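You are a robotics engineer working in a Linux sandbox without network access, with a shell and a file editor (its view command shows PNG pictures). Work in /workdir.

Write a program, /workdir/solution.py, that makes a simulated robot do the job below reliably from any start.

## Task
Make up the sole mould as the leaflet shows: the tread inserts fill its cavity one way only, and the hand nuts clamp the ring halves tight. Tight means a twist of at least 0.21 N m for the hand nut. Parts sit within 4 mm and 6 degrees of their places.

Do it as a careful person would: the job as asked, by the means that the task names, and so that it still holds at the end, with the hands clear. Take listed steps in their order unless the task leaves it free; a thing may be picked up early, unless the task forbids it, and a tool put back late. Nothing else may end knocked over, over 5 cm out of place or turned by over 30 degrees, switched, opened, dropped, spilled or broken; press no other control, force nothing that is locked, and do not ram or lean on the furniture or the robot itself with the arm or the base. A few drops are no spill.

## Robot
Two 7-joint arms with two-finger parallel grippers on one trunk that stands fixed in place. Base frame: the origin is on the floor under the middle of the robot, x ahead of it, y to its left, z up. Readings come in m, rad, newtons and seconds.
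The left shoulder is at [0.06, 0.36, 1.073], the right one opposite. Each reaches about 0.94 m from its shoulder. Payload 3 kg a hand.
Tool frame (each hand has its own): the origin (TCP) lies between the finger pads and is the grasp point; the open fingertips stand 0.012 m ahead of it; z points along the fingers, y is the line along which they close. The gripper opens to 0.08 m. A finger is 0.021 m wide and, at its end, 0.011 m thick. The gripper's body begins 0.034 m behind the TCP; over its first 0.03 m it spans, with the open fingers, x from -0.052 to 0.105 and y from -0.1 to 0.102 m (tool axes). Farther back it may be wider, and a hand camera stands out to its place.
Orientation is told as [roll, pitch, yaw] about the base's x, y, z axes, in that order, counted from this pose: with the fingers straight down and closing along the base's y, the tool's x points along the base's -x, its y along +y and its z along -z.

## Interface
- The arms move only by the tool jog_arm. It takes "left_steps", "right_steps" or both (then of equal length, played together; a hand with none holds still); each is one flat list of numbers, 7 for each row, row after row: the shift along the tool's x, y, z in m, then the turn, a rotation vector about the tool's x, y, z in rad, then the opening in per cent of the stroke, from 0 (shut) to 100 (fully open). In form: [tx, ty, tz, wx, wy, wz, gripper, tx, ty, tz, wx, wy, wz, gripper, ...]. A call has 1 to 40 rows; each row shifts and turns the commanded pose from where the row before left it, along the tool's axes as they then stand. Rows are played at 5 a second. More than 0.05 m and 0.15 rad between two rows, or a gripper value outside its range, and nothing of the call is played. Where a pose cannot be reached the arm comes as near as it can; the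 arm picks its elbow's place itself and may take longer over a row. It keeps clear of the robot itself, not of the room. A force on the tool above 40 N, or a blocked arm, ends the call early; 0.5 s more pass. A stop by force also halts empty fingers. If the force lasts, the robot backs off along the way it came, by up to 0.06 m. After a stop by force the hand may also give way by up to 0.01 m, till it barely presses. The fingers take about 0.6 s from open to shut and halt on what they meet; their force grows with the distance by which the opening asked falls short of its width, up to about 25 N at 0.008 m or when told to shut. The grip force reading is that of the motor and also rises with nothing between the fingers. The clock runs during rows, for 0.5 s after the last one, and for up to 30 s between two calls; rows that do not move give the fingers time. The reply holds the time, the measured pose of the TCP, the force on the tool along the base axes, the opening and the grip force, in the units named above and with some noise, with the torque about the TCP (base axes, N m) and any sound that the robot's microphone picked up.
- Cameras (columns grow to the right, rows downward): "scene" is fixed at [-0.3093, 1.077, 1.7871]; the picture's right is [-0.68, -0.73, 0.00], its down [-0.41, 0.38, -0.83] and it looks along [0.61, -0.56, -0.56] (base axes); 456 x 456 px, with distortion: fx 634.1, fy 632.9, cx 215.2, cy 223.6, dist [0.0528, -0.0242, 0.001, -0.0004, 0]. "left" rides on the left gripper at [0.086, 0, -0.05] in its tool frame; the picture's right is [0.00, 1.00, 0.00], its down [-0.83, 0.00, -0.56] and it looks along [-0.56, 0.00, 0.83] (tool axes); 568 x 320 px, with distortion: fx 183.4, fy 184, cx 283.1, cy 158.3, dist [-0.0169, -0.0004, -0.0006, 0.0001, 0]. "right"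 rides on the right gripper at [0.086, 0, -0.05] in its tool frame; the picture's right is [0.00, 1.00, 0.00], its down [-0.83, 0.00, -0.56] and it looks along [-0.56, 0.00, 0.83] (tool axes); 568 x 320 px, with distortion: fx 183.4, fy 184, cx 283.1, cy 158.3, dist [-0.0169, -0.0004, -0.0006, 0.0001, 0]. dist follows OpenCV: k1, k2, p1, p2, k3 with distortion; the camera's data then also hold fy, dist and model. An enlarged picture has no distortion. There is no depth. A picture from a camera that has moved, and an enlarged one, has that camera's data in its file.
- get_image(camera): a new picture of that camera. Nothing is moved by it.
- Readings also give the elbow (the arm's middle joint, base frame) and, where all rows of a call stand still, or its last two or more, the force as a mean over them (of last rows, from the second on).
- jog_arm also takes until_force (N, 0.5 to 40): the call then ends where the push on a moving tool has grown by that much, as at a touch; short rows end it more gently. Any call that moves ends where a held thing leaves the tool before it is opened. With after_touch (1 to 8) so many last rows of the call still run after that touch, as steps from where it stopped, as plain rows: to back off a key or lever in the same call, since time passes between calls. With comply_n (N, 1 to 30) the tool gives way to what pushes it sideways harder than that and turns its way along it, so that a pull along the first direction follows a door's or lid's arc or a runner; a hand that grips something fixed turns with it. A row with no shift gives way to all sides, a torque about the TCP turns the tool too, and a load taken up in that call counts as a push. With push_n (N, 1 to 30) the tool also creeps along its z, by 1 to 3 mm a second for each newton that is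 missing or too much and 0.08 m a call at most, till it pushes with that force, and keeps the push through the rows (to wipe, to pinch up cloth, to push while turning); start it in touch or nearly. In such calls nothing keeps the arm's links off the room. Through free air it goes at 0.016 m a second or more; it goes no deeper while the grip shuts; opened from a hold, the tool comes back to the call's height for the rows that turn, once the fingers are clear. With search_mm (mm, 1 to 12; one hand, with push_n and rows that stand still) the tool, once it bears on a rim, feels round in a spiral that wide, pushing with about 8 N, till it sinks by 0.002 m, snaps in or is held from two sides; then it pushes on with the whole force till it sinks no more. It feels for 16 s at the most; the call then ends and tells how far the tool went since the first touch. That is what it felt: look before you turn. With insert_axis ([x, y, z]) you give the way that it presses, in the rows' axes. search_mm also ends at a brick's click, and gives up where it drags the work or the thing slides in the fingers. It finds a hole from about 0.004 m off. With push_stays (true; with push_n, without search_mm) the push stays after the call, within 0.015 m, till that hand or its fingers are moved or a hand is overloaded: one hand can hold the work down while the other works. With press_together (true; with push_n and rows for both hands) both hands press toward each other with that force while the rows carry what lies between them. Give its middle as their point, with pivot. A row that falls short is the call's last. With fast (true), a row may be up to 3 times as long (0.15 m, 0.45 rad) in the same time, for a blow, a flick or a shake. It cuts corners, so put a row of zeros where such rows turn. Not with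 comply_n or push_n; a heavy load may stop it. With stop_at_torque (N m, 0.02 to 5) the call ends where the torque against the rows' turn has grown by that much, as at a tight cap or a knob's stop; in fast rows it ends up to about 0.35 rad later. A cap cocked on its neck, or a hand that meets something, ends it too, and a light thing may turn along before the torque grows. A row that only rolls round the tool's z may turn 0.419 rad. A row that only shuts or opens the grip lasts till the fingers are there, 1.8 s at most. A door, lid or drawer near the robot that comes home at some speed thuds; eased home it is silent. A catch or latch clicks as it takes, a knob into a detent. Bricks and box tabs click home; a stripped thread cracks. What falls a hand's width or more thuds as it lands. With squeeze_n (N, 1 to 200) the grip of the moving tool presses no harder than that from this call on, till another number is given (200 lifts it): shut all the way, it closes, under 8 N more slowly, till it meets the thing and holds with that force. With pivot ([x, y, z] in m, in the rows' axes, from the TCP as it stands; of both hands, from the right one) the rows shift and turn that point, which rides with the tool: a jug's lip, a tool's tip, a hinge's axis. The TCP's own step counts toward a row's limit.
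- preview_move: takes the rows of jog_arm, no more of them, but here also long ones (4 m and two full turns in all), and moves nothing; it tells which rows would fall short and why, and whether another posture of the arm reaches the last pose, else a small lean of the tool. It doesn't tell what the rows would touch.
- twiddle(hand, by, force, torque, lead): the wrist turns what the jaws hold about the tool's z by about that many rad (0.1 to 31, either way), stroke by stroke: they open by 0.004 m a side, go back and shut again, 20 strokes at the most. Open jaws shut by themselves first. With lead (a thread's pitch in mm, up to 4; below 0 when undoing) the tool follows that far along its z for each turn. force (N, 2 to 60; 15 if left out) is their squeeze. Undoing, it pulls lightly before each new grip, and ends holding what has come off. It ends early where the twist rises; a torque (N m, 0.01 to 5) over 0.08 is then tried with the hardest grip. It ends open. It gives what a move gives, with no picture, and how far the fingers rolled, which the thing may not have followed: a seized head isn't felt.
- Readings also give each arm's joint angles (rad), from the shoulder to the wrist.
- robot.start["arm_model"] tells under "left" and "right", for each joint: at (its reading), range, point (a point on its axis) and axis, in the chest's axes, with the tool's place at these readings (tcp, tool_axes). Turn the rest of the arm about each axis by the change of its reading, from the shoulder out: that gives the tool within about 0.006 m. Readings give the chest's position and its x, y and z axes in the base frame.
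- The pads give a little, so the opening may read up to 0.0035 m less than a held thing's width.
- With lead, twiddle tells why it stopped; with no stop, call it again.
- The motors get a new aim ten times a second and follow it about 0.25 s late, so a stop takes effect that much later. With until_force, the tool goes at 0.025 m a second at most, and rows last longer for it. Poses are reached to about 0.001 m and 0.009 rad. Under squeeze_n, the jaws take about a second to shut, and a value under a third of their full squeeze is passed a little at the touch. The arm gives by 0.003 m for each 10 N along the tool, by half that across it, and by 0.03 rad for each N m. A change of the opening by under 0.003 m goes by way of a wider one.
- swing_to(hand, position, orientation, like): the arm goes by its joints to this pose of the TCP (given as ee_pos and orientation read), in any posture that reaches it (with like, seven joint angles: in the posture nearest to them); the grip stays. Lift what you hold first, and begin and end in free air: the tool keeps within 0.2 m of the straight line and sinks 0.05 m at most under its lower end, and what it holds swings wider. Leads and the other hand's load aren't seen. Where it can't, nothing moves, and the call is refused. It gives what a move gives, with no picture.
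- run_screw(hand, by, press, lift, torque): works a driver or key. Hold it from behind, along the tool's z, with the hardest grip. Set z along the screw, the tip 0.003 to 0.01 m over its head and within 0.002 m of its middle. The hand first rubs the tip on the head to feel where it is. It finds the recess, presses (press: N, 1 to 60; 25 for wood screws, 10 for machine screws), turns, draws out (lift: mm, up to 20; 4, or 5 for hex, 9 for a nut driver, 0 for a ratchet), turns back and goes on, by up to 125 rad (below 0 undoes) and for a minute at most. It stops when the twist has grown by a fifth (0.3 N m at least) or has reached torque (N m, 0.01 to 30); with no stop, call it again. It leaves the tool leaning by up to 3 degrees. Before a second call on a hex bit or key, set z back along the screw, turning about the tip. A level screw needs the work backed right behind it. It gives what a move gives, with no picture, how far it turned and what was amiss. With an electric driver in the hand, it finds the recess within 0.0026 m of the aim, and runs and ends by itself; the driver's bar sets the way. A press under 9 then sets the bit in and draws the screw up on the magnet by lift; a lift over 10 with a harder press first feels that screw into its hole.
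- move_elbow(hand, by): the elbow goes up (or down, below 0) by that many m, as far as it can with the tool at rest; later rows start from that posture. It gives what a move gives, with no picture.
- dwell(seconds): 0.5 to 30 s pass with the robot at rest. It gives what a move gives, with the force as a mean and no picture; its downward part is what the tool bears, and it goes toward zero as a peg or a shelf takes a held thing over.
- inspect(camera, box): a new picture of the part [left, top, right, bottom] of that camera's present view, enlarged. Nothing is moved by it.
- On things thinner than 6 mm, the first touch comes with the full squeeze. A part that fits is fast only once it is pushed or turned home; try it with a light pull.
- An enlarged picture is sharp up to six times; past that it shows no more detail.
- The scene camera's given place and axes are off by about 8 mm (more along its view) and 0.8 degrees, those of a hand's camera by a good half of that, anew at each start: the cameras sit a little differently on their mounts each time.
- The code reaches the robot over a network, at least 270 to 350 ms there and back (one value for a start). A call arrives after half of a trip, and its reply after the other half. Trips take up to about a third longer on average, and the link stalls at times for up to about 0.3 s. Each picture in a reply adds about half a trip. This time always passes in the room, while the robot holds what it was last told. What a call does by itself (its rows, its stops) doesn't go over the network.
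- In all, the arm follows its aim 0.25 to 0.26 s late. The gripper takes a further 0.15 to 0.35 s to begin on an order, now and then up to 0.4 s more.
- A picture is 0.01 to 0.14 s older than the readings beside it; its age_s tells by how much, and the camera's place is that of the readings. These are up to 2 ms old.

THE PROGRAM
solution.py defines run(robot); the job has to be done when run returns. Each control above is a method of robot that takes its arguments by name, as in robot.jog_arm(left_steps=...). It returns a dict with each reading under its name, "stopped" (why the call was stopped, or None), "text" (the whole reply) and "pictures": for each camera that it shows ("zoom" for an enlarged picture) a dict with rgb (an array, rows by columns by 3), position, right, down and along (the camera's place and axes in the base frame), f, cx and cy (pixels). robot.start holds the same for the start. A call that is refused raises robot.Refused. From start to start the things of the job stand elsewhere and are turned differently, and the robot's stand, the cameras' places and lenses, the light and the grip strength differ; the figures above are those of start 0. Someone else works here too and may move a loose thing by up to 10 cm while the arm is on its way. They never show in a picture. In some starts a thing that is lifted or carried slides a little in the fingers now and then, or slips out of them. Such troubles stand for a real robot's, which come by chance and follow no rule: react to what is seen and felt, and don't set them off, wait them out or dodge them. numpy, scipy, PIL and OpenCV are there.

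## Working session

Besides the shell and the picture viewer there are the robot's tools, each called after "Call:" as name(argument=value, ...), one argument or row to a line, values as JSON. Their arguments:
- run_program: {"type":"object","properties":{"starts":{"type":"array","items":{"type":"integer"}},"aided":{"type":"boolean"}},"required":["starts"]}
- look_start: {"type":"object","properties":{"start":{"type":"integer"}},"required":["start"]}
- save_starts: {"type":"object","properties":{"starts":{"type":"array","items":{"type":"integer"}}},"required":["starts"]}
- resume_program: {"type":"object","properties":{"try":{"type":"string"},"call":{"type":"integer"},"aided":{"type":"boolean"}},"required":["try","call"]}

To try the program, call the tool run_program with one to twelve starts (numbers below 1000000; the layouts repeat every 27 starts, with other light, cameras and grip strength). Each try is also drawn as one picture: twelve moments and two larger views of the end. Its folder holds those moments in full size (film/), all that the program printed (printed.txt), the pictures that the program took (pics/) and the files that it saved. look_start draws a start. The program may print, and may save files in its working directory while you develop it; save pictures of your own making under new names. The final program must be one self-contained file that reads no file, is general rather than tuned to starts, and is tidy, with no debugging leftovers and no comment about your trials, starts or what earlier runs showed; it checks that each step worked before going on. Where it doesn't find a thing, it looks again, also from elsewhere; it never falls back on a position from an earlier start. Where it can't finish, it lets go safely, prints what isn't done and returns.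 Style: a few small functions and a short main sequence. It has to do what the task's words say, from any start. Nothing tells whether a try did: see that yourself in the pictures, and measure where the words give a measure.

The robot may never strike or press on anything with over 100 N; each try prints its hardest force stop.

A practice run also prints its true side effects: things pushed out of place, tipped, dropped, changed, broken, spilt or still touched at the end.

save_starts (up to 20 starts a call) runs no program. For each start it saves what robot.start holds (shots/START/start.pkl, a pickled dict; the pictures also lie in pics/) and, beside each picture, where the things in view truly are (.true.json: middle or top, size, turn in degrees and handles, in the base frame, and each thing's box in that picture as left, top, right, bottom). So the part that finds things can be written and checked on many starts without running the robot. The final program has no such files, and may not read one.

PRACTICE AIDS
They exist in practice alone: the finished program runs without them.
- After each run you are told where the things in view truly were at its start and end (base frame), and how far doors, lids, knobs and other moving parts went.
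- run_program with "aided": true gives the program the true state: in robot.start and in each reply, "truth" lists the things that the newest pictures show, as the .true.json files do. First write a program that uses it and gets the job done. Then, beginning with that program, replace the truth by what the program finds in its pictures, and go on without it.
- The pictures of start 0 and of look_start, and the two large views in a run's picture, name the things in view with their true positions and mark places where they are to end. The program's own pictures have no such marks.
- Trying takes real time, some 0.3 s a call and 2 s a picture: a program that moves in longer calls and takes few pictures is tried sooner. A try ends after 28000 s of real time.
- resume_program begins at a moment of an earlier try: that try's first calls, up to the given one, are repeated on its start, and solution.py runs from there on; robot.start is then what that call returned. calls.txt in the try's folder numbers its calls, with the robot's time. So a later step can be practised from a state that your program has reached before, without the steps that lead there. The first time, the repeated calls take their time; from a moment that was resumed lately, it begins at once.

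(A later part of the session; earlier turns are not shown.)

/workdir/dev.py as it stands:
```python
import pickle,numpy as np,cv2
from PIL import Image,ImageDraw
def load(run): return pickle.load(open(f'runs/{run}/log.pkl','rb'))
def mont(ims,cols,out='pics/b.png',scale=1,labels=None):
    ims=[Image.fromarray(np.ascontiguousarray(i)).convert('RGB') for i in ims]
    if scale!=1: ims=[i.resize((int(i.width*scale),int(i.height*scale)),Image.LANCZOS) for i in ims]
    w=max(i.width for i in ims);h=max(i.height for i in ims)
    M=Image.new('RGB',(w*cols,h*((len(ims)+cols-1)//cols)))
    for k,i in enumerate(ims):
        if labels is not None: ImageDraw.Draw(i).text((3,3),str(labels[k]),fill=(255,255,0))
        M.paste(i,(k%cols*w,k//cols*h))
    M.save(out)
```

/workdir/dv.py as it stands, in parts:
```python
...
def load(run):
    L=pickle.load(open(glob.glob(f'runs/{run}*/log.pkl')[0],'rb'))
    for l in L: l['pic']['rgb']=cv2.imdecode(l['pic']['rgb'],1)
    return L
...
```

```bash
cd /workdir && cat src/f_handling.py; cat tail.py; cat build.sh; cat ed.py
```

```text
# ---------------------------------------------------------------- handling

TRIES = 8
HOVER = 0.055
LEANS = np.arange(0, 0.65, 0.1)
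TIGHT = 0.3                                         # N m, with a margin over the 0.21 asked for


def grip_on(part, yaw, lean):
    """The hand's pose in the part's frame. A leaning hand stands back and a little higher."""
    back = 0.01 * np.sin(lean)
    return np.r_[back * np.cos(yaw), back * np.sin(yaw), part.height + 0.4 * back, 0, lean, yaw]


def askew(part, grip):
    """How far the closing fingers will turn a part to make it square with them."""
    return wrap((grip[5] - part.yaws[0]) * part.sides) / part.sides


def hindrance(arm, part, pose, grip):
    """How far a grip on a part in this pose is out of reach or runs a finger into something."""
    hand = compose(pose, grip)
    tips = place(hand, np.c_[box(0.026, part.width + 0.044), np.full(4, -0.0135)])
    overlap = np.minimum(inside_mould(arm, tips), MOULD_TOP - 0.008 - tips[:, 2])
    failed = sum(apart(hand, other) < 0.012 and abs(np.sin(hand[5] - other[5])) < 0.35
                 for other in arm.blocked)
    return arm.shortfall(hand) + max(overlap.max(), 0) + 0.005 * failed


def direct_grip(arm, part, pose, seat):
    """The plainest grip that serves both here and at the seat, and how far it falls short."""
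    def cost(grip):
        square = grip - (0, 0, 0, 0, 0, askew(part, grip))
        return hindrance(arm, part, pose, grip) + arm.shortfall(compose(seat, square))
    stances = [(lean, 0) for lean in (LEANS[:2] if part in INSERTS else LEANS)]
    if part in RINGS:
        stances += [(lean, way * off) for lean in (0.6, 0.7) for off in (0.15, 0.3, 0.4)
                    for way in (1, -1)]
    best = min((grip_on(part, yaw + off, lean) for lean, off in stances for yaw in part.yaws),
               key=cost)
    return best, cost(best)


def any_grip(arm, part, pose):
    """The handiest grip that gets an insert from where it lies."""
    def cost(grip):
        return 100 * hindrance(arm, part, pose, grip) + grip[4] + 3 * abs(askew(part, grip))
    return min((grip_on(part, yaw, lean) for lean in LEANS for yaw in np.arange(24) * PI / 12),
               key=cost)


def approach(arm, part, pose, grip):
    """Hover over a part and make sure that it is still there. Tell its pose as seen from there."""
    arm.opening, arm.grip = part.width + 0.014, grip
    hover = compose(pose, raised(grip, HOVER))
    arm.travel(hover)
    if apart(arm.pose, hover) > 0.01:
        raise Trouble('it is out of reach')
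    if not part.seat:
        return pose
    seen, share = locate([arm.look(pose, radius(part))], part, pose)
    if share < 0.4:
        raise Trouble('it is no longer where it was seen')
    return seen if pose[2] == BENCH else pose


def pick(arm, part, pose, grip):
    """Grip a part and lift it. Tell the pose from which the hand took it."""
    pose = approach(arm, part, pose, grip)
    hand = compose(pose, grip)
    arm.go(compose(pose, raised(grip, 0.026)))
    if arm.feel(-0.026 * turn(pose)[:, 2], 2):
        arm.go(raised(arm.pose, MM))
    if arm.pose[2] > hand[2] + 0.008:
        arm.blocked.append(hand)
        raise Trouble('the fingers came down on something')
    before = arm.pose[:3]
    arm.set_fingers(0)
    if abs(arm.width - part.width) > 0.003:
        raise Trouble('the fingers did not close on it')
    off, closing = (before + arm.pose[:3]) / 2 - hand[:3], turn(hand)[:, 1]
    hand[:3] += off - closing * (off @ closing)
    pose = compose(pose, upright((0, 0, 0), askew(part, grip)))
    arm.holding, arm.grip = True, compose(inverse(pose), hand)
    arm.go(raised(arm.pose, 0.02), 0.005)
    return pose


def lower(arm, part, seat):
    """Lower the held part into a seat, feeling for the way in. Tell whether it went in."""
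    hand = compose(seat, arm.grip)
    arm.travel(raised(hand, part.depth + 0.025))
    arm.line_up(raised(hand, part.depth + 0.006))
    arm.feel(-UP * (part.depth + 0.01), 5)
    for options in (dict(comply_n=1), dict(search_mm=3)):
        if arm.pose[2] > hand[2] + 0.0028:
            arm.press(14, **options)
    return arm.pose[2] < hand[2] + 0.6 * part.depth


def let_go(arm):
    """Open the fingers a little and lift them clear."""
    arm.set_fingers(max(arm.opening, arm.width + 0.006))
    arm.go(raised(arm.pose, HOVER))


def set_down(arm):
    """Lower what the hand may hold until it rests on something, and let go."""
    if arm.holding:
        arm.feel(UP * (BENCH + 0.012 - arm.pose[2]), 3)
    let_go(arm)


def set_aside(arm, part, pose, seat):
    """Move an insert to a free spot, and turn it so that one grip takes it on to its seat."""
    def cost(goal):
        hand = arm.unwound(compose(goal, arm.grip))
        short = arm.shortfall(hand) + direct_grip(arm, part, goal, seat)[1]
        return 100 * short + abs(hand[5] - arm.pose[5])
    spot = free_spot(arm)
    pick(arm, part, pose, any_grip(arm, part, pose))
    goal = min((upright(spot, yaw) for yaw in np.arange(24) * PI / 12), key=cost)
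    arm.travel(raised(compose(goal, arm.grip), 0.015))
    set_down(arm)
    return goal


def twist(arm):
    """Turn the nut until it is tight, which the wrist feels. Tell whether it came to that."""
    for _ in range(6):
        stop = arm.read(arm.robot.twiddle(hand=arm.side, by=31, lead=1.25, torque=TIGHT))
        arm.opening, arm.holding = arm.width, False
        if stop:
            break
    return 'rose to the torque' in stop


def screw_down(arm, stud):
    """Run the nut that rests on a stud down, and try it again with the fingers well clear."""
    start = arm.pose[2]
    if not twist(arm) or start - arm.pose[2] < 0.004:
        raise Trouble('it did not run down and tighten')
    arm.go(raised(arm.pose, stud[2] - NUT.depth + NUT.height + 0.002 - arm.pose[2]))
    if not twist(arm):
        raise Trouble('it is not tight')


def bring(arm, part, pose, seat):
    """Take a part from its pose to its seat."""
    if part in INSERTS and direct_grip(arm, part, pose, seat)[1] > 0:
        pose = set_aside(arm, part, pose, seat)
    pose = pick(arm, part, pose, direct_grip(arm, part, pose, seat)[0])
    if not lower(arm, part, seat):
        lower(arm, part, pose)
        let_go(arm)
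        raise Trouble('it did not go in, and is back where it was')
    if part is NUT:
        screw_down(arm, seat)
    let_go(arm)


def put(arm, part, seat, zone):
    """Put a part in its seat and check it. After any trouble, look for it anew and try again."""
    last = None
    for _ in range(TRIES):
        pose = find(arm, part, zone, last)
        if pose is not None:
            try:
                bring(arm, part, pose, seat)
                if part is NUT:
                    return
            except Trouble as trouble:
                print(f'{part.name}: {trouble}')
                set_down(arm)
            last = upright((*arm.pose[:2], 0.763), arm.pose[5] - arm.grip[5])
        if part is not NUT and sits(arm, part, seat):
            return
    raise Unfinished(f'the {part.name} ' + ('was not found' if pose is None else 'did not go in'))


def plug_seat(arm):
    """The hole in the waist insert, as it lies now."""
    seat = on_mould(arm, WAIST.seat)
    arm.aim(seat, 0.17)
    pose, share = locate([arm.look(seat)], WAIST, seat)
    if share < 0.4:
        raise Unfinished('the waist insert is not in its seat')
    return compose(pose, upright(np.multiply(PLUG_HOLE, MM)))


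def run(robot):
    left, right = Arm(robot, 'left'), Arm(robot, 'right')
    try:
        left.park()
        find_mould(right)
        right.park()
        find_mould(left)
        for part in INSERTS:
            put(left, part, on_mould(left, part.seat), LEFT)
        left.park()
        put(right, PLUG, plug_seat(right), RIGHT)
        for foot in PILLAR_HOLES:
            put(right, PILLAR, on_mould(right, foot), RIGHT)
        right.park()
        put(left, BLUE_RING, on_mould(left, BLUE_RING.seat), FAR_LEFT)
        left.park()
        put(right, RED_RING, on_mould(right, RED_RING.seat), FAR_RIGHT)
        for stud in STUDS:
            put(right, NUT, on_mould(right, stud), RIGHT)
        right.park()
    except Unfinished as reason:
        print('Not done:', reason)


# ================================================================ development logging
import pickle as _pk, time as _time, traceback as _tb, os as _os
np.set_printoptions(precision=1, suppress=True, linewidth=220)
_JOINTS = []
_LOG, _CTX, _T = [], ['start'], dict(t=0, n=0, truth=[])
_KEY={(0.044,0.059):'heel tip insert',(0.044,0.06):'heel insert',(0.058,0.072):'waist insert',(0.042,0.041):'near ball insert',(0.035,0.043):'far ball insert',(0.036,0.044):'near tread insert',(0.044,0.04):'far tread insert',(0.045,0.041):'near toe insert',(0.04,0.033):'far toe insert',(0.29,0.087):'blue ring half',(0.29,0.076):'red ring half',(0.014,0.014):'size plug'}
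def _say(*a):
    with open('trace.txt', 'a') as f: print('%4d %5.0f' % (_T['n'], _T['t']), *a, file=f)
class _Proxy:
    def __init__(s, r): s._r = r; s.start = r.start; s.Refused = r.Refused
    def __getattr__(s, name):
        f = getattr(s._r, name)
        def call(**k):
            r = f(**k); _T['n'] += 1; _T['t'] = r.get('time_s', _T['t']); _T['last'] = r if 'left_joint angles' in r else _T.get('last')
            if name == 'swing_to': _say('   SWING', np.round(r[k['hand'] + '_joint angles'], 2).tolist())
            if 'left_joint angles' in r: _JOINTS.append((_T['n'], r['left_joint angles'], r['right_joint angles'], r['left_ee_pos'], r['right_ee_pos'], r['left_contact_force'], r['right_contact_force'], r['left_gripper_width'], r['right_gripper_width'], r['left_ft_torque'], r['right_ft_torque']))
            if r.get('truth'): _T['truth'] = r['truth']
            for l in r['text'].split('\n'):
                if name not in ('get_image', 'inspect') and l.strip() and not l.startswith(('left_', 'right_', 'time_s', 'chest', 'stops so far', 'strokes', 'fingers rolled')) and 'joints allow' not in l and 'as much as was asked' not in l: _say('   !!', l[:170])
            if name in ('get_image', 'inspect'):
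                pic = dict(list(r['pictures'].values())[0]); pic['rgb'] = cv2.imencode('.png', pic['rgb'])[1]
                _LOG.append(dict(n=_T['n'], tag=' > '.join(_CTX[1:]), side=k['camera'], pic=pic, truth=r.get('truth')))
            return r
        return call
def _f(p): return 'None' if p is None else '(%.1f %.1f %.1f | %.1f %.1f %.1f)' % (*(p[:3] * 1e3), *np.degrees(p[3:]))
def _trace(name, show=None):
    f = globals()[name]
    def g(*a, **k):
        part = next((x for x in a if isinstance(x, Part)), None)
        _CTX.append(name + (':' + part.name if part else ''))
        try:
            r = f(*a, **k)
            if show: _say('  ' * len(_CTX) + _CTX[-1], show(r, *a))
            return r
        except Trouble as e:
            if not getattr(e, 'said', 0): e.said = 1; _T['slip'] = 'slipped' in str(e); _say('  ' * len(_CTX) + _CTX[-1], 'TROUBLE', e, _f(a[0].pose), 'w %.1f' % (a[0].width * 1e3))
            raise
        finally: _CTX.pop()
    globals()[name] = g
def _truth(part):
    return [(t['centre'], t['yaw'], t['tilt']) for t in _T['truth'] if _KEY.get(tuple(t['size'][:2]), t['name']) == part.name]
_locate = locate
def locate(views, shape, pose, *a, **k):
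    r = _locate(views, shape, pose, *a, **k)
    _LOG[-1].setdefault('fits', []).append((getattr(shape, 'name', shape.colour), pose.copy(), r[0].copy(), r[1]))
    if not _CTX[-1].startswith(('examine_plate', 'look_near')): _say('  ' * len(_CTX) + '  locate', getattr(shape, 'name', ''), _f(np.r_[r[0][:3] - pose[:3], wrap(r[0][3:] - pose[3:])]), 'q %.2f' % r[1])
    return r
_look = Arm.look
def look(s, *a, **k):
    v = _look(s, *a, **k); _LOG[-1].update(pose=s.pose.copy(), mount=s.mount.copy(), mould=s.mould, gain=balance(s.whole['rgb']), width=s.width); return v
Arm.look = look
for _n in ('feel', 'press'):
    def _mk(n):
        f = getattr(Arm, n)
        def g(s, *a, **k):
            r = f(s, *a, **k)
            if _CTX[-1] == 'lower': _say('  ' * len(_CTX) + '  ' + n, k, (s.pose[:3] - _T['hand'][:3]) * 1e3, 'F', np.array(_T['last'][s.side + '_contact_force']))
            return r
        return g
    setattr(Arm, _n, _mk(_n))
_lower = lower
def lower(arm, part, seat): _T['hand'] = compose(seat, arm.grip); return _lower(arm, part, seat)
_line_up = Arm.line_up
def line_up(s, goal):
    _line_up(s, goal)
    if s.width > 0.04: _CTX.append('inhand'); p = s.pose.copy(); s.look(raised(s.pose, -0.015), 0.2 if s.width > 0.04 else 0.035); s.pose = p; _CTX.pop()
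Arm.line_up = line_up
_set_down = set_down
def set_down(arm):
    _set_down(arm)
    if _CTX[-1].startswith('put') and _T.get('slip'):
        _T['slip'] = None; _CTX.append('slip'); p = np.r_[arm.pose[:2], 0.76]
        stereo(arm, p, 0.08); arm.aim(p, 0.25); arm.look()
        _say('   SLIP', [(t['name'], t['centre'], t['yaw'], t['tilt']) for t in _T['truth'] if t['tilt'] or apart(t['centre'], p) < 0.07]); _CTX.pop()
_trace('find_mould', lambda r, arm: _f(arm.mould) + ' mount ' + str(arm.mount * 1e3))
_trace('find', lambda r, arm, part, *a: _f(r) + ' ' + str(_truth(part) if part is not PILLAR else ''))
_trace('examine_plate', lambda r, *a: ' '.join('%.2f' % x[3] for x in _LOG[-1].get('fits', [])))
_trace('examine_peg'); _trace('free_spot', lambda r, *a: r * 1e3)
_trace('pick', lambda r, arm, part, pose, grip: 'grip ' + _f(arm.grip) + ' short %.1f w %.1f askew %.2f' % ((arm.grip[2] - grip[2]) * 1e3, arm.width * 1e3, askew(part, grip)))
_trace('lower'); _trace('set_aside', lambda r, *a: _f(r))
_trace('sits', lambda r, arm, part, seat: str(r) + ' ' + str(_truth(part) if part is not PILLAR else ''))
_trace('screw_down', lambda r, arm, *a: _f(arm.pose)); _trace('twist', lambda r, arm: str(r) + _f(arm.pose) + _T['last']['text'][-200:].replace('\n', ' ')); _trace('look_near', lambda r, arm, part, *a: _f(r) + ' ' + str(_truth(part))); _trace('plug_seat', lambda r, arm: _f(r)); _trace('bring'); _trace('put', lambda *a: 'DONE')
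_put = put
_find = find
def find(arm, part, zone, last):
    r = _find(arm, part, zone, last); _T['lost'] = _T.get('lost', 0) + 1 if r is None else 0
    if _T['lost'] >= 2: _T['lost'] = 0; raise Unfinished('lost twice ' + part.name)
    return r
def put(*a):
    try: _put(*a)
    except Unfinished as e: _say('   SKIPPED', e); print('SKIPPED', e)
_run = run
def run(robot):
    try: _run(_Proxy(robot))
    except BaseException: _say(_tb.format_exc()); raise
    finally: _pk.dump(_LOG, open('log.pkl', 'wb')); _pk.dump(_JOINTS, open('joints.pkl', 'wb'))
#!/bin/bash
cd /workdir; cat src/*.py > final.py; python3 lint.py final.py u; awk 'length>100{print "long line " FNR}' final.py
if [ "$1" = final ]; then cp final.py solution.py; else cat final.py tail.py $1 > solution.py; python3 lint.py solution.py; fi; wc -l final.py
A,B,C,D,E,F=['src/'+n+'.py' for n in ('a_geometry','b_parts','c_vision','d_arm','e_finding','f_handling')];T='tail.py'
def sub(f,a,b):
    s=open(f).read(); assert s.count(a)==1,(f,a,s.count(a)); open(f,'w').write(s.replace(a,b))
def func(f,name,new):
    """replace a top-level function (or method, if name starts with spaces)"""
    import re
    s=open(f).read(); ind=name[:len(name)-len(name.lstrip())]
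    m=re.search(r'^'+ind+'def '+name.strip()+r'\(.*?\n(?=\n*(?:'+(ind+r'def |' if ind else '')+r'\S|\Z))',s,re.S|re.M); assert m,name
    open(f,'w').write(s[:m.start()]+new.lstrip('\n')+s[m.end():])
```

View /workdir/start0/pics/000_scene.png

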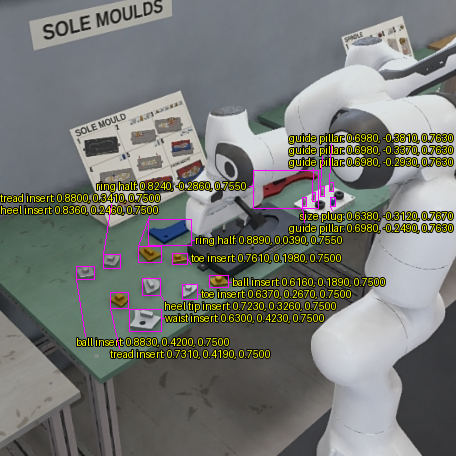

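```bash
cd /workdir && cat dv.py; cat x1.py; ls; ls runs | tail -12; cat shots/0/pics/*scene.true.json | head -c 5000
```

```text
import sys,time,glob,pickle
exec(open('final.py').read())
from dev import mont
np.set_printoptions(precision=2,suppress=True,linewidth=200)
def load(run):
    L=pickle.load(open(glob.glob(f'runs/{run}*/log.pkl')[0],'rb'))
    for l in L: l['pic']['rgb']=cv2.imdecode(l['pic']['rgb'],1)
    return L
def view(l): return View(l['pic'],l['mount'],l['gain'])
SH={p.name:p for p in INSERTS+[BLUE_RING,RED_RING,PLUG,PILLAR,NUT]}
def draw(v,shape=None,pose=None,im=None,col=(255,0,255)):
    im=np.uint8(v.rgb.clip(0,255)) if im is None else im
    if shape is not None:
        for u in v.project(place(pose,shape.edge[:,:3])):
            if abs(u).max()<5000: cv2.circle(im,(int(round(u[0])),int(round(u[1]))),1,col,-1)
    return im
def show(L,cols=3,scale=1):
    ims=[]
    for l in L:
        v=view(l); im=draw(v)
        for n,p0,p,q in l.get('fits',[])[:1]:
            if n in SH: draw(v,SH[n],p,im)
        ims.append(im)
    mont(ims,cols,scale=scale,labels=['%d %s %s'%(l['n'],l['tag'][-70:],' '.join('%.2f'%f[3] for f in l.get('fits',[]))) for l in L])
KEY={(0.044,0.059):0,(0.044,0.06):1,(0.058,0.072):2,(0.042,0.041):8,(0.035,0.043):7,(0.036,0.044):6,(0.044,0.04):5,(0.045,0.041):4,(0.04,0.033):3,(0.29,0.087):9,(0.29,0.076):10,(0.014,0.014):11}
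CEN=[(-99,1.4),(-62.7,.3),(-17.5,-1.4),(101.2,23.6),(99.7,-9.2),(63.1,23.8),(63.5,-14.4),(25.6,20.4),(25.4,-18),(0,-32),(0,37.7)]
PARTS=INSERTS+[BLUE_RING,RED_RING,PLUG]
def true_pose(l,i):
    for t in l['truth'] or []:
        if KEY.get(tuple(t['size'][:2]))==i:
            p=upright([*t['centre'][:2],t['centre'][2]-t['size'][2]/2],np.radians(t['yaw']))
            if abs(p[2]-0.74)<0.002: p[2]=0.74
            if i<11: p[:3]=place(p,np.r_[np.subtract(PARTS[i].seat[:2],CEN[i]),0]*MM)
            return p
if __name__=='__main__':
    L=load(sys.argv[1]); a,b=int(sys.argv[2]),int(sys.argv[3]); pat=sys.argv[4] if len(sys.argv)>4 else ''
    import re
    S=[l for l in L if a<=l['n']<=b and re.search(pat,l['tag'])][:24]; show(S,3 if len(S)<=12 else 4,1 if len(S)<=12 else 0.8)

def J(arm, what): print(what, _f(arm.pose), np.round(_T['last'][arm.side + '_joint angles'], 2).tolist(), np.round(_T['last'][arm.side + '_elbow'], 2).tolist(), np.round(_T['last'][arm.side + '_contact_force'], 1).tolist())
def _run(robot):
    left, right = Arm(robot, 'left'), Arm(robot, 'right')
    right.park(); left.park(); J(left, 'park')
    find_mould(left); J(left, 'mould')
    left.park(); J(left, 'park')
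    pose = find(left, BLUE_RING, FAR_LEFT); J(left, 'found')
    grip = direct_grip(left, BLUE_RING, pose, on_mould(left, BLUE_RING.seat))[0]
    left.travel(compose(pose, raised(grip, HOVER))); J(left, 'hover')
    for force, lean in ((8, 0.3), (15, 0.3)):
        pose = find(left, BLUE_RING, FAR_LEFT); print(_f(pose), _truth(BLUE_RING))
        left.opening = 0
        top = compose(pose, np.array([-0.10, 0.002, 0.024, 0, lean, -PI / 2]))
        left.travel(raised(top, 0.015)); left.feel(-UP * 0.025, 2); J(left, 'touch')
        down = (tool_axes(left.pose).T @ -UP).tolist()
        left.go(left.pose + (-0.015, 0.015, 0, 0, 0, 0), 0.002, push_n=force, insert_axis=down); J(left, 'dragged')
    pose = find(left, BLUE_RING, FAR_LEFT); print(_f(pose), _truth(BLUE_RING))
base.py
build.sh
cal1.npy
dev.py
dv.py
ed.py
final.py
geo.py
layout.pkl
lint.py
m1.py
m1b.py
m2.py
mg.npy
mont.py
old
p1.py
p2.py
p3.py
p4.py
p5.py
p6.py
pics
proto_base.py
runlog.txt
runs
shapes.pkl
shots
solution.py
src
st.py
start0
t1.py
t10.py
t11.py
t12.py
t13.py
t14.py
t15.py
t16.py
t17.py
t18.py
t19.py
t2.py
t20.py
t3.py
t4.py
t5.py
t6.py
t7.py
t8.py
t9.py
tail.py
truth.py
x1.py
025_start1
026_start1
027_start10
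027_start11
027_start12
027_start13
027_start14
027_start2
027_start3
027_start7
027_start8
027_start9
{"time_s": 0.0, "things": [{"name": "heel tip insert", "centre": [0.723, 0.326, 0.75], "size": [0.044, 0.059, 0.021], "yaw": 70.0, "tilt": 0, "foot_top_z": [0.74, 0.761], "box": [142, 278, 160, 295]}, {"name": "heel insert", "centre": [0.836, 0.246, 0.75], "size": [0.044, 0.06, 0.021], "yaw": -92.0, "tilt": 0, "foot_top_z": [0.74, 0.761], "box": [138, 246, 161, 262]}, {"name": "waist insert", "centre": [0.63, 0.423, 0.75], "size": [0.058, 0.072, 0.021], "yaw": -62.0, "tilt": 0, "foot_top_z": [0.74, 0.761], "box": [129, 309, 161, 331]}, {"name": "size plug", "centre": [0.638, -0.312, 0.767], "size": [0.014, 0.014, 0.022], "yaw": -89.0, "tilt": 0, "foot_top_z": [0.756, 0.778], "box": [330, 197, 335, 206]}, {"name": "ball insert", "centre": [0.883, 0.42, 0.75], "size": [0.042, 0.041, 0.021], "yaw": -22.0, "tilt": 0, "foot_top_z": [0.74, 0.761], "box": [76, 266, 94, 279]}, {"name": "ball insert", "centre": [0.616, 0.189, 0.75], "size": [0.035, 0.043, 0.021], "yaw": -26.0, "tilt": 0, "foot_top_z": [0.74, 0.761], "box": [209, 275, 228, 287]}, {"name": "tread insert", "centre": [0.731, 0.419, 0.75], "size": [0.036, 0.044, 0.021], "yaw": -89.0, "tilt": 0, "foot_top_z": [0.74, 0.761], "box": [110, 292, 128, 308]}, {"name": "tread insert", "centre": [0.88, 0.341, 0.75], "size": [0.044, 0.04, 0.021], "yaw": 128.0, "tilt": 0, "foot_top_z": [0.74, 0.761], "box": [103, 254, 120, 268]}, {"name": "toe insert", "centre": [0.637, 0.267, 0.75], "size": [0.045, 0.041, 0.021], "yaw": -120.0, "tilt": 0, "foot_top_z": [0.74, 0.761], "box": [182, 284, 197, 299]}, {"name": "toe insert", "centre": [0.761, 0.198, 0.75], "size": [0.04, 0.033, 0.021], "yaw": -126.0, "tilt": 0, "foot_top_z": [0.74,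 0.761], "box": [172, 253, 187, 264]}, {"name": "guide pillar", "centre": [0.698, -0.249, 0.763], "size": [0.01, 0.01, 0.038], "yaw": -90.0, "tilt": 0, "foot_top_z": [0.744, 0.782], "box": [302, 197, 306, 206]}, {"name": "guide pillar", "centre": [0.698, -0.293, 0.763], "size": [0.01, 0.01, 0.038], "yaw": -90.0, "tilt": 0, "foot_top_z": [0.744, 0.782], "box": [312, 192, 315, 201]}, {"name": "guide pillar", "centre": [0.698, -0.337, 0.763], "size": [0.01, 0.01, 0.038], "yaw": -90.0, "tilt": 0, "foot_top_z": [0.744, 0.782], "box": [320, 186, 324, 196]}, {"name": "guide pillar", "centre": [0.698, -0.381, 0.763], "size": [0.01, 0.01, 0.038], "yaw": -90.0, "tilt": 0, "foot_top_z": [0.744, 0.782], "box": [329, 182, 333, 191]}, {"name": "ring half", "centre": [0.889, 0.039, 0.755], "size": [0.29, 0.087, 0.03], "yaw": -89.0, "tilt": 0, "foot_top_z": [0.74, 0.77], "box": [148, 219, 191, 245]}, {"name": "ring half", "centre": [0.824, -0.286, 0.755], "size": [0.29, 0.076, 0.03], "yaw": -93.0, "tilt": 0, "foot_top_z": [0.74, 0.77], "box": [253, 170, 318, 208]}]}
```

```bash
cd /workdir && cat > t21.py <<'EOF'
import pickle,glob,sys,numpy as np
np.set_printoptions(precision=2,suppress=True,linewidth=220)
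for run in sorted(glob.glob('runs/027*')):
    J=pickle.load(open(run+'/joints.pkl','rb'))
    for s,i in (('L',1),('R',2)):
        q=np.array([r[i] for r in J]); print(run[-8:],s,q.min(0),q.max(0))
EOF
python3 t21.py; python3 - <<'EOF'
import pickle
s=pickle.load(open('/workdir/shots/0/start.pkl','rb'))
print(s.keys()); import json; print(json.dumps(s['arm_model'])[:2500])
EOF
```

```text
_start10 L [-0.25 -0.3  -1.13  0.84 -1.41 -0.13 -3.33] [1.3  1.38 0.69 2.46 0.66 1.37 1.39]
_start10 R [-0.76 -0.13 -0.8   0.75 -2.59 -0.58 -3.04] [0.81 1.31 0.89 2.27 0.27 1.4  2.04]
_start11 L [-0.18 -0.15 -0.66  0.88 -1.39 -0.14 -3.34] [1.09 1.33 0.65 2.46 0.42 1.38 1.36]
_start11 R [-0.71 -0.13 -0.85  0.76 -2.58 -0.59 -2.99] [0.83 1.27 0.84 2.28 0.27 1.4  2.04]
_start12 L [-0.42 -0.14 -0.8   0.82 -2.62 -0.51 -3.3 ] [1.19 1.36 0.64 2.47 0.44 1.36 1.36]
_start12 R [-0.71 -0.19 -0.82  0.65 -2.55 -0.58 -3.05] [0.8  1.34 0.84 2.28 0.25 1.38 1.9 ]
_start13 L [-0.25 -1.73 -2.13  0.83 -2.28 -0.35 -3.47] [2.86 1.4  0.66 2.46 0.93 1.81 1.37]
_start13 R [-0.9  -0.16 -0.82  0.72 -2.53 -0.58 -3.02] [0.81 1.31 0.95 2.28 0.24 1.4  1.91]
_start14 L [-0.13 -0.13 -0.73  0.87 -1.36 -0.16 -3.39] [1.1  1.28 0.65 2.46 0.76 1.37 1.36]
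_start14 R [-0.74 -0.13 -0.82  0.7  -2.58 -0.58 -3.  ] [0.86 1.32 0.87 2.28 0.32 1.4  2.04]
7_start2 L [-0.15 -0.17 -0.72  0.84 -1.33 -0.15 -3.39] [1.13 1.28 0.65 2.47 0.5  1.37 1.36]
7_start2 R [-0.74 -0.13 -0.81  0.71 -2.62 -0.58 -3.  ] [0.84 1.34 0.88 2.33 0.28 1.4  2.04]
7_start3 L [-0.17 -0.15 -0.65  0.82 -1.35 -0.14 -3.12] [1.01 1.31 0.66 2.47 0.39 1.41 1.4 ]
7_start3 R [-0.38 -0.13 -0.96  0.7  -2.88 -0.59 -3.06] [0.99 1.35 0.73 2.41 0.26 1.39 1.9 ]
7_start7 L [-0.36 -0.13 -0.64  0.83 -2.25 -0.3  -3.41] [1.19 1.31 0.63 2.47 0.65 1.38 1.34]
7_start7 R [-0.43 -0.14 -0.93  0.59 -2.88 -0.58 -3.22] [0.95 1.35 0.74 2.43 0.33 1.38 2.01]
7_start8 L [-0.12 -0.17 -0.75  0.73 -1.35 -0.14 -3.44] [1.26 1.42 0.69 2.46 0.55 1.37 1.37]
7_start8 R [-0.72 -0.13 -0.83  0.73 -2.56 -0.58 -2.98] [0.83 1.27 0.85 2.28 0.27 1.37 2.04]
7_start9 L [-0.15 -0.21 -0.93  0.75 -2.01 -0.13 -3.5 ] [1.25 1.41 0.71 2.47 0.54 1.36 1.39]
7_start9 R [-0.82 -0.14 -1.01  0.7  -2.64 -0.52 -3.  ] [0.87 1.33 0.93 2.39 0.27 1.41 2.04]
dict_keys(['stopped', 'text', 'time_s', 'left_ee_pos', 'left_orientation', 'left_contact_force', 'left_ft_torque', 'left_gripper_width', 'left_finger_force', 'left_joint angles', 'left_elbow', 'right_ee_pos', 'right_orientation', 'right_contact_force', 'right_ft_torque', 'right_gripper_width', 'right_finger_force', 'right_joint angles', 'right_elbow', 'chest position', 'chest axes', 'pictures'])Traceback (most recent call last):
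  File "<stdin>", line 3, in <module>
KeyError: 'arm_model'
```

```bash
cd /workdir && grep -v "locate" runs/027_start3/trace.txt | cut -c1-230 | sed -n 60,140p
```

```text
 437   790    !! right hand out of reach, approached as far as the arm can: row 1 (row 1: joint 5, 6 at its end (1 is at the shoulder); short by 0.02 m and 0.0 rad)
 441   795    !! right hand out of reach, approached as far as the arm can: row 2 (row 2: joint 5, 6 at its end (1 is at the shoulder); short by 0.022 m and 0.0 rad)
 445   800    !! right hand out of reach, approached as far as the arm can: row 1 (row 1: joint 5, 6 at its end (1 is at the shoulder); short by 0.023 m and 0.0 rad)
 451   812    !! right hand out of reach, approached as far as the arm can: row 2 (row 2: joint 5, 6 at its end (1 is at the shoulder); short by 0.027 m and 0.0 rad)
 452   814    !! right hand out of reach, approached as far as the arm can: row 1 (row 1: joint 5, 6 at its end (1 is at the shoulder); short by 0.006 m and 0.0 rad)
 453   815    !! right hand out of reach, approached as far as the arm can: row 1 (row 1: joint 5, 6 at its end (1 is at the shoulder); short by 0.011 m and 0.0 rad)
 454   816    !! right hand out of reach, approached as far as the arm can: row 1 (row 1: joint 5, 6 at its end (1 is at the shoulder); short by 0.015 m and 0.0 rad)
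 455   816       sits:guide pillar False 
 456   818    !! right hand out of reach, approached as far as the arm can: row 1 (row 1: joint 5, 6 at its end (1 is at the shoulder); short by 0.016 m and 0.0 rad)
 466   830       find:guide pillar (698.0 -292.7 744.0 | 0.0 0.0 -90.1) 
 473   847         pick:guide pillar grip (0.0 -5.1 37.4 | 0.0 22.9 -90.0) short 1.8 w 8.5 askew 0.00
 475   850    !! right hand out of reach, approached as far as the arm can: row 3 (row 3: joint 5, 6 at its end (1 is at the shoulder); short by 0.014 m and 0.0 rad)
 476   851    !! right hand out of reach, approached as far as the arm can: row 1 (row 1: joint 5, 6 at its end (1 is at the shoulder); short by 0.019 m and 0.0 rad)
 477   852    !! right hand out of reach, approached as far as the arm can: row 1 (row 1: joint 5, 6 at its end (1 is at the shoulder); short by 0.02 m and 0.0 rad)
 481   858    !! right hand out of reach, approached as far as the arm can: row 2 (row 2: joint 5, 6 at its end (1 is at the shoulder); short by 0.023 m and 0.0 rad)
 485   863    !! right hand out of reach, approached as far as the arm can: row 1 (row 1: joint 5, 6 at its end (1 is at the shoulder); short by 0.02 m and 0.0 rad)
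 491   875    !! right hand out of reach, approached as far as the arm can: row 2 (row 2: joint 5, 6 at its end (1 is at the shoulder); short by 0.026 m and 0.0 rad)
 492   876    !! right hand out of reach, approached as far as the arm can: row 1 (row 1: joint 5, 6 at its end (1 is at the shoulder); short by 0.013 m and 0.0 rad)
 493   877    !! right hand out of reach, approached as far as the arm can: row 1 (row 1: joint 5, 6 at its end (1 is at the shoulder); short by 0.013 m and 0.0 rad)
 494   878    !! right hand out of reach, approached as far as the arm can: row 1 (row 1: joint 5, 6 at its end (1 is at the shoulder); short by 0.014 m and 0.0 rad)
 495   878       sits:guide pillar False 
 510   898       find:guide pillar (699.5 -336.5 744.0 | 0.0 0.0 -90.2) 
 517   915         pick:guide pillar grip (-0.0 -4.6 33.3 | 0.0 22.9 -90.0) short -2.3 w 9.0 askew 0.00
 519   918    !! right hand out of reach, approached as far as the arm can: row 4 (row 4: joint 5, 6 at its end (1 is at the shoulder); short by 0.008 m and 0.0 rad)
 520   919    !! right hand out of reach, approached as far as the arm can: row 1 (row 1: joint 5, 6 at its end (1 is at the shoulder); short by 0.018 m and 0.0 rad)
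 521   920    !! right hand out of reach, approached as far as the arm can: row 1 (row 1: joint 5, 6 at its end (1 is at the shoulder); short by 0.019 m and 0.0 rad)
 525   925    !! right hand out of reach, approached as far as the arm can: row 2 (row 2: joint 5, 6 at its end (1 is at the shoulder); short by 0.026 m and 0.0 rad)
 529   931    !! right hand out of reach, approached as far as the arm can: row 1 (row 1: joint 5, 6 at its end (1 is at the shoulder); short by 0.02 m and 0.0 rad)
 535   943    !! right hand out of reach, approached as far as the arm can: row 2 (row 2: joint 5, 6 at its end (1 is at the shoulder); short by 0.018 m and 0.0 rad)
 536   944    !! right hand out of reach, approached as far as the arm can: row 1 (row 1: joint 5, 6 at its end (1 is at the shoulder); short by 0.013 m and 0.0 rad)
 537   946    !! right hand out of reach, approached as far as the arm can: row 2 (row 2: joint 5, 6 at its end (1 is at the shoulder); short by 0.013 m and 0.0 rad)
 538   947    !! right hand out of reach, approached as far as the arm can: row 1 (row 1: joint 5, 6 at its end (1 is at the shoulder); short by 0.019 m and 0.0 rad)
 539   947       sits:guide pillar False 
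 540   949    !! right hand out of reach, approached as far as the arm can: row 1 (row 1: joint 5, 6 at its end (1 is at the shoulder); short by 0.007 m and 0.0 rad)
 558   970       find:guide pillar (697.1 -381.5 744.0 | 0.0 0.0 -90.2) 
 565   985         pick:guide pillar grip (0.0 -4.7 33.2 | 0.0 22.9 -90.0) short -2.4 w 8.6 askew 0.00
 567   988    !! right hand out of reach, approached as far as the arm can: row 6 (row 6: joint 5, 6 at its end (1 is at the shoulder); short by 0.024 m and 0.0 rad)
 568   990    !! right hand out of reach, approached as far as the arm can: row 1 (row 1: joint 5, 6 at its end (1 is at the shoulder); short by 0.013 m and 0.0 rad)
 569   990    !! right hand out of reach, approached as far as the arm can: row 1 (row 1: joint 5, 6 at its end (1 is at the shoulder); short by 0.019 m and 0.0 rad)
 573   996    !! right hand out of reach, approached as far as the arm can: row 2 (row 2: joint 5, 6 at its end (1 is at the shoulder); short by 0.018 m and 0.0 rad)
 577  1000    !! right hand out of reach, approached as far as the arm can: row 1 (row 1: joint 5, 6 at its end (1 is at the shoulder); short by 0.02 m and 0.0 rad)
 585  1018    !! right hand out of reach, approached as far as the arm can: row 1 (row 1: joint 5, 6 at its end (1 is at the shoulder); short by 0.022 m and 0.0 rad)
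 586  1020    !! right hand out of reach, approached as far as the arm can: row 2 (row 2: joint 5, 6 at its end (1 is at the shoulder); short by 0.025 m and 0.017 rad)
 587  1020    !! right hand out of reach, approached as far as the arm can: row 1 (row 1: joint 5, 6 at its end (1 is at the shoulder); short by 0.018 m and 0.0 rad)
 588  1020       sits:guide pillar False 
 589  1023    !! right hand out of reach, approached as far as the arm can: row 1 (row 1: joint 5, 6 at its end (1 is at the shoulder); short by 0.015 m and 0.0 rad)
 649  1099       find:guide pillar None 
 652  1103       sits:guide pillar True 
 652  1103     put:guide pillar DONE
 712  1182       find:guide pillar None 
 712  1182    SKIPPED lost twice guide pillar
 772  1262       find:guide pillar None 
 775  1268       sits:guide pillar False 
 835  1345       find:guide pillar None 
 835  1345    SKIPPED lost twice guide pillar
 895  1425       find:guide pillar None 
 898  1432       sits:guide pillar True 
 898  1432     put:guide pillar DONE
 904  1443         examine_plate:blue ring half 0.98
 904  1443       find:blue ring half (876.4 111.8 740.0 | 0.0 0.0 -90.5) [([0.905, 0.126, 0.755], -91.0, 0)]
 912  1462         pick:blue ring half grip (0.0 -4.8 28.4 | 0.0 22.9 -90.0) short 5.4 w 51.4 askew 0.00
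 937  1497       sits:blue ring half True [([0.659, 0.0, 0.785], -90.0, 0)]
 937  1497     put:blue ring half DONE
 943  1510         examine_plate:red ring half 0.94
 943  1510       find:red ring half (903.8 -206.8 740.0 | 0.0 0.0 -77.6) [([0.878, -0.198, 0.755], -78.0, 0)]
 951  1529         pick:red ring half grip (0.0 -5.7 27.5 | -0.0 22.9 -90.0) short 4.5 w 51.4 askew 0.00
 970  1567    !! the right tool went since the first touch: [-0.0052, -0.0016, -0.004]
 970  1567    !! stopped in row 12 (right hand): it sank and bears again, or is held from two sides; the commanded pose is now the measured one
 978  1576       sits:red ring half True [([0.725, 0.0, 0.785], -94.0, 0)]
 978  1576     put:red ring half DONE
 984  1584       find:hand nut (648.8 -261.5 756.0 | 0.0 0.0 -90.0) []
 991  1602         pick:hand nut grip (0.1 0.0 20.8 | 0.0 0.0 180.0) short -0.2 w 28.9 askew 0.00
1010  1797    !! stopped: the twist at the wrist rose to the torque asked for
1010  1797           twist True(746.2 45.8 804.6 | 0.2 0.7 32.1)] chest position: [0.0001, 0.0002, 1.0739] chest axes: [[1.0, 0.0, 0.0], [0.0, 1.0, 0.0], [0.0, 0.0, 1.0]] fingers rolled: 4.311 strokes: 4 stopped: the twist at the 
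1012  1840    !! stopped: the twist at the wrist rose to the torque asked for
1012  1840           twist True(746.0 43.8 806.5 | 0.1 -0.1 91.1)] chest position: [0.0001, 0.0002, 1.0739] chest axes: [[1.0, 0.0, 0.0], [0.0, 1.0, 0.0], [0.0, 0.0, 1.0]] fingers rolled: 5.166 strokes: 5 stopped: the twist at the
1012  1840         screw_down (746.0 43.8 806.5 | 0.1 -0.1 91.1)
1014  1842     put:hand nut DONE
1024  1856       find:hand nut (654.9 -357.4 756.0 | 0.0 0.0 -90.0) []
1031  1874         pick:hand nut grip (1.1 0.0 19.1 | 0.0 0.0 180.0) short -1.9 w 29.1 askew 0.00
1047  2138    !! stopped: the twist at the wrist rose to the torque asked for
```

```bash
cd /workdir && cat > kin.py <<'EOF'
# approximate arm kinematics (development only)
import numpy as np
from scipy.spatial.transform import Rotation as R
DH=[(0,0,0),(0,0,-np.pi/2),(0,0.316,np.pi/2),(0.0825,0,np.pi/2),(-0.0825,0.384,-np.pi/2),(0,0,np.pi/2),(0.088,0,np.pi/2)]
def topanda(j): return np.array([-j[0],j[1],-j[2],-j[3],-j[4],np.pi-j[5],-j[6]])
def fk(j,sign,sg=None,off=0):
    q=topanda(j) if sg is None else np.array(sg)*j+np.array([0,0,0,0,0,np.pi,0])
    T=np.eye(4); T[:3,3]=(0.06,0.36*sign,1.073); Ts=[]
    for (a,d,al),t in zip(DH,q):
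        ca,sa,ct,st=np.cos(al),np.sin(al),np.cos(t),np.sin(t)
        T=T@np.array([[ct,-st,0,a],[st*ca,ct*ca,-sa,-d*sa],[st*sa,ct*sa,ca,d*ca],[0,0,0,1]]); Ts.append(T)
    E=np.eye(4); E[2,3]=0.207; E[:3,:3]=R.from_euler('z',off).as_matrix()
    return T@E,Ts
if __name__=='__main__':
    import pickle,itertools
    J=pickle.load(open('runs/027_start3/joints.pkl','rb'))
    for s1,s3,s5 in itertools.product((1,-1),repeat=3):
        e=[np.linalg.norm(fk(np.array(r[2]),-1,[s1,1,s3,-1,s5,-1,1])[0][:3,3]-r[4]) for r in J[::10]]
        print(s1,s3,s5,np.round(np.mean(e),4),np.round(np.max(e),4))
    for j,sg in (([0.103,-0.166,0.098,2.457,0.021,0.85,0.185],1),([0.237,-0.127,0.099,2.323,0.016,0.944,0.328],-1)):
      for s7 in (1,-1):
        print(s7,fk(np.array(j),sg,[-1,1,-1,-1,1,-1,s7])[0].round(3))
EOF
python3 kin.py
```

```text
1 1 1 0.0011 0.0024
1 1 -1 0.0746 0.2461
1 -1 1 0.2243 0.6171
1 -1 -1 0.2118 0.4252
-1 1 1 0.274 0.909
-1 1 -1 0.2862 0.9109
-1 -1 1 0.2613 1.0081
-1 -1 -1 0.2764 0.9447
1 [[ 0.922 -0.388  0.006  0.512]
 [-0.388 -0.921  0.031  0.272]
 [-0.006 -0.031 -0.999  1.   ]
 [ 0.     0.     0.     1.   ]]
-1 [[ 1.    -0.028  0.006  0.512]
 [-0.029 -0.999  0.031  0.272]
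 [ 0.005 -0.031 -0.999  1.   ]
 [ 0.     0.     0.     1.   ]]
1 [[ 0.782 -0.623  0.009  0.523]
 [-0.623 -0.782  0.024 -0.519]
 [-0.007 -0.024 -1.     1.032]
 [ 0.     0.     0.     1.   ]]
-1 [[ 1.    -0.016  0.009  0.523]
 [-0.017 -1.     0.024 -0.519]
 [ 0.009 -0.024 -1.     1.032]
 [ 0.     0.     0.     1.   ]]
```

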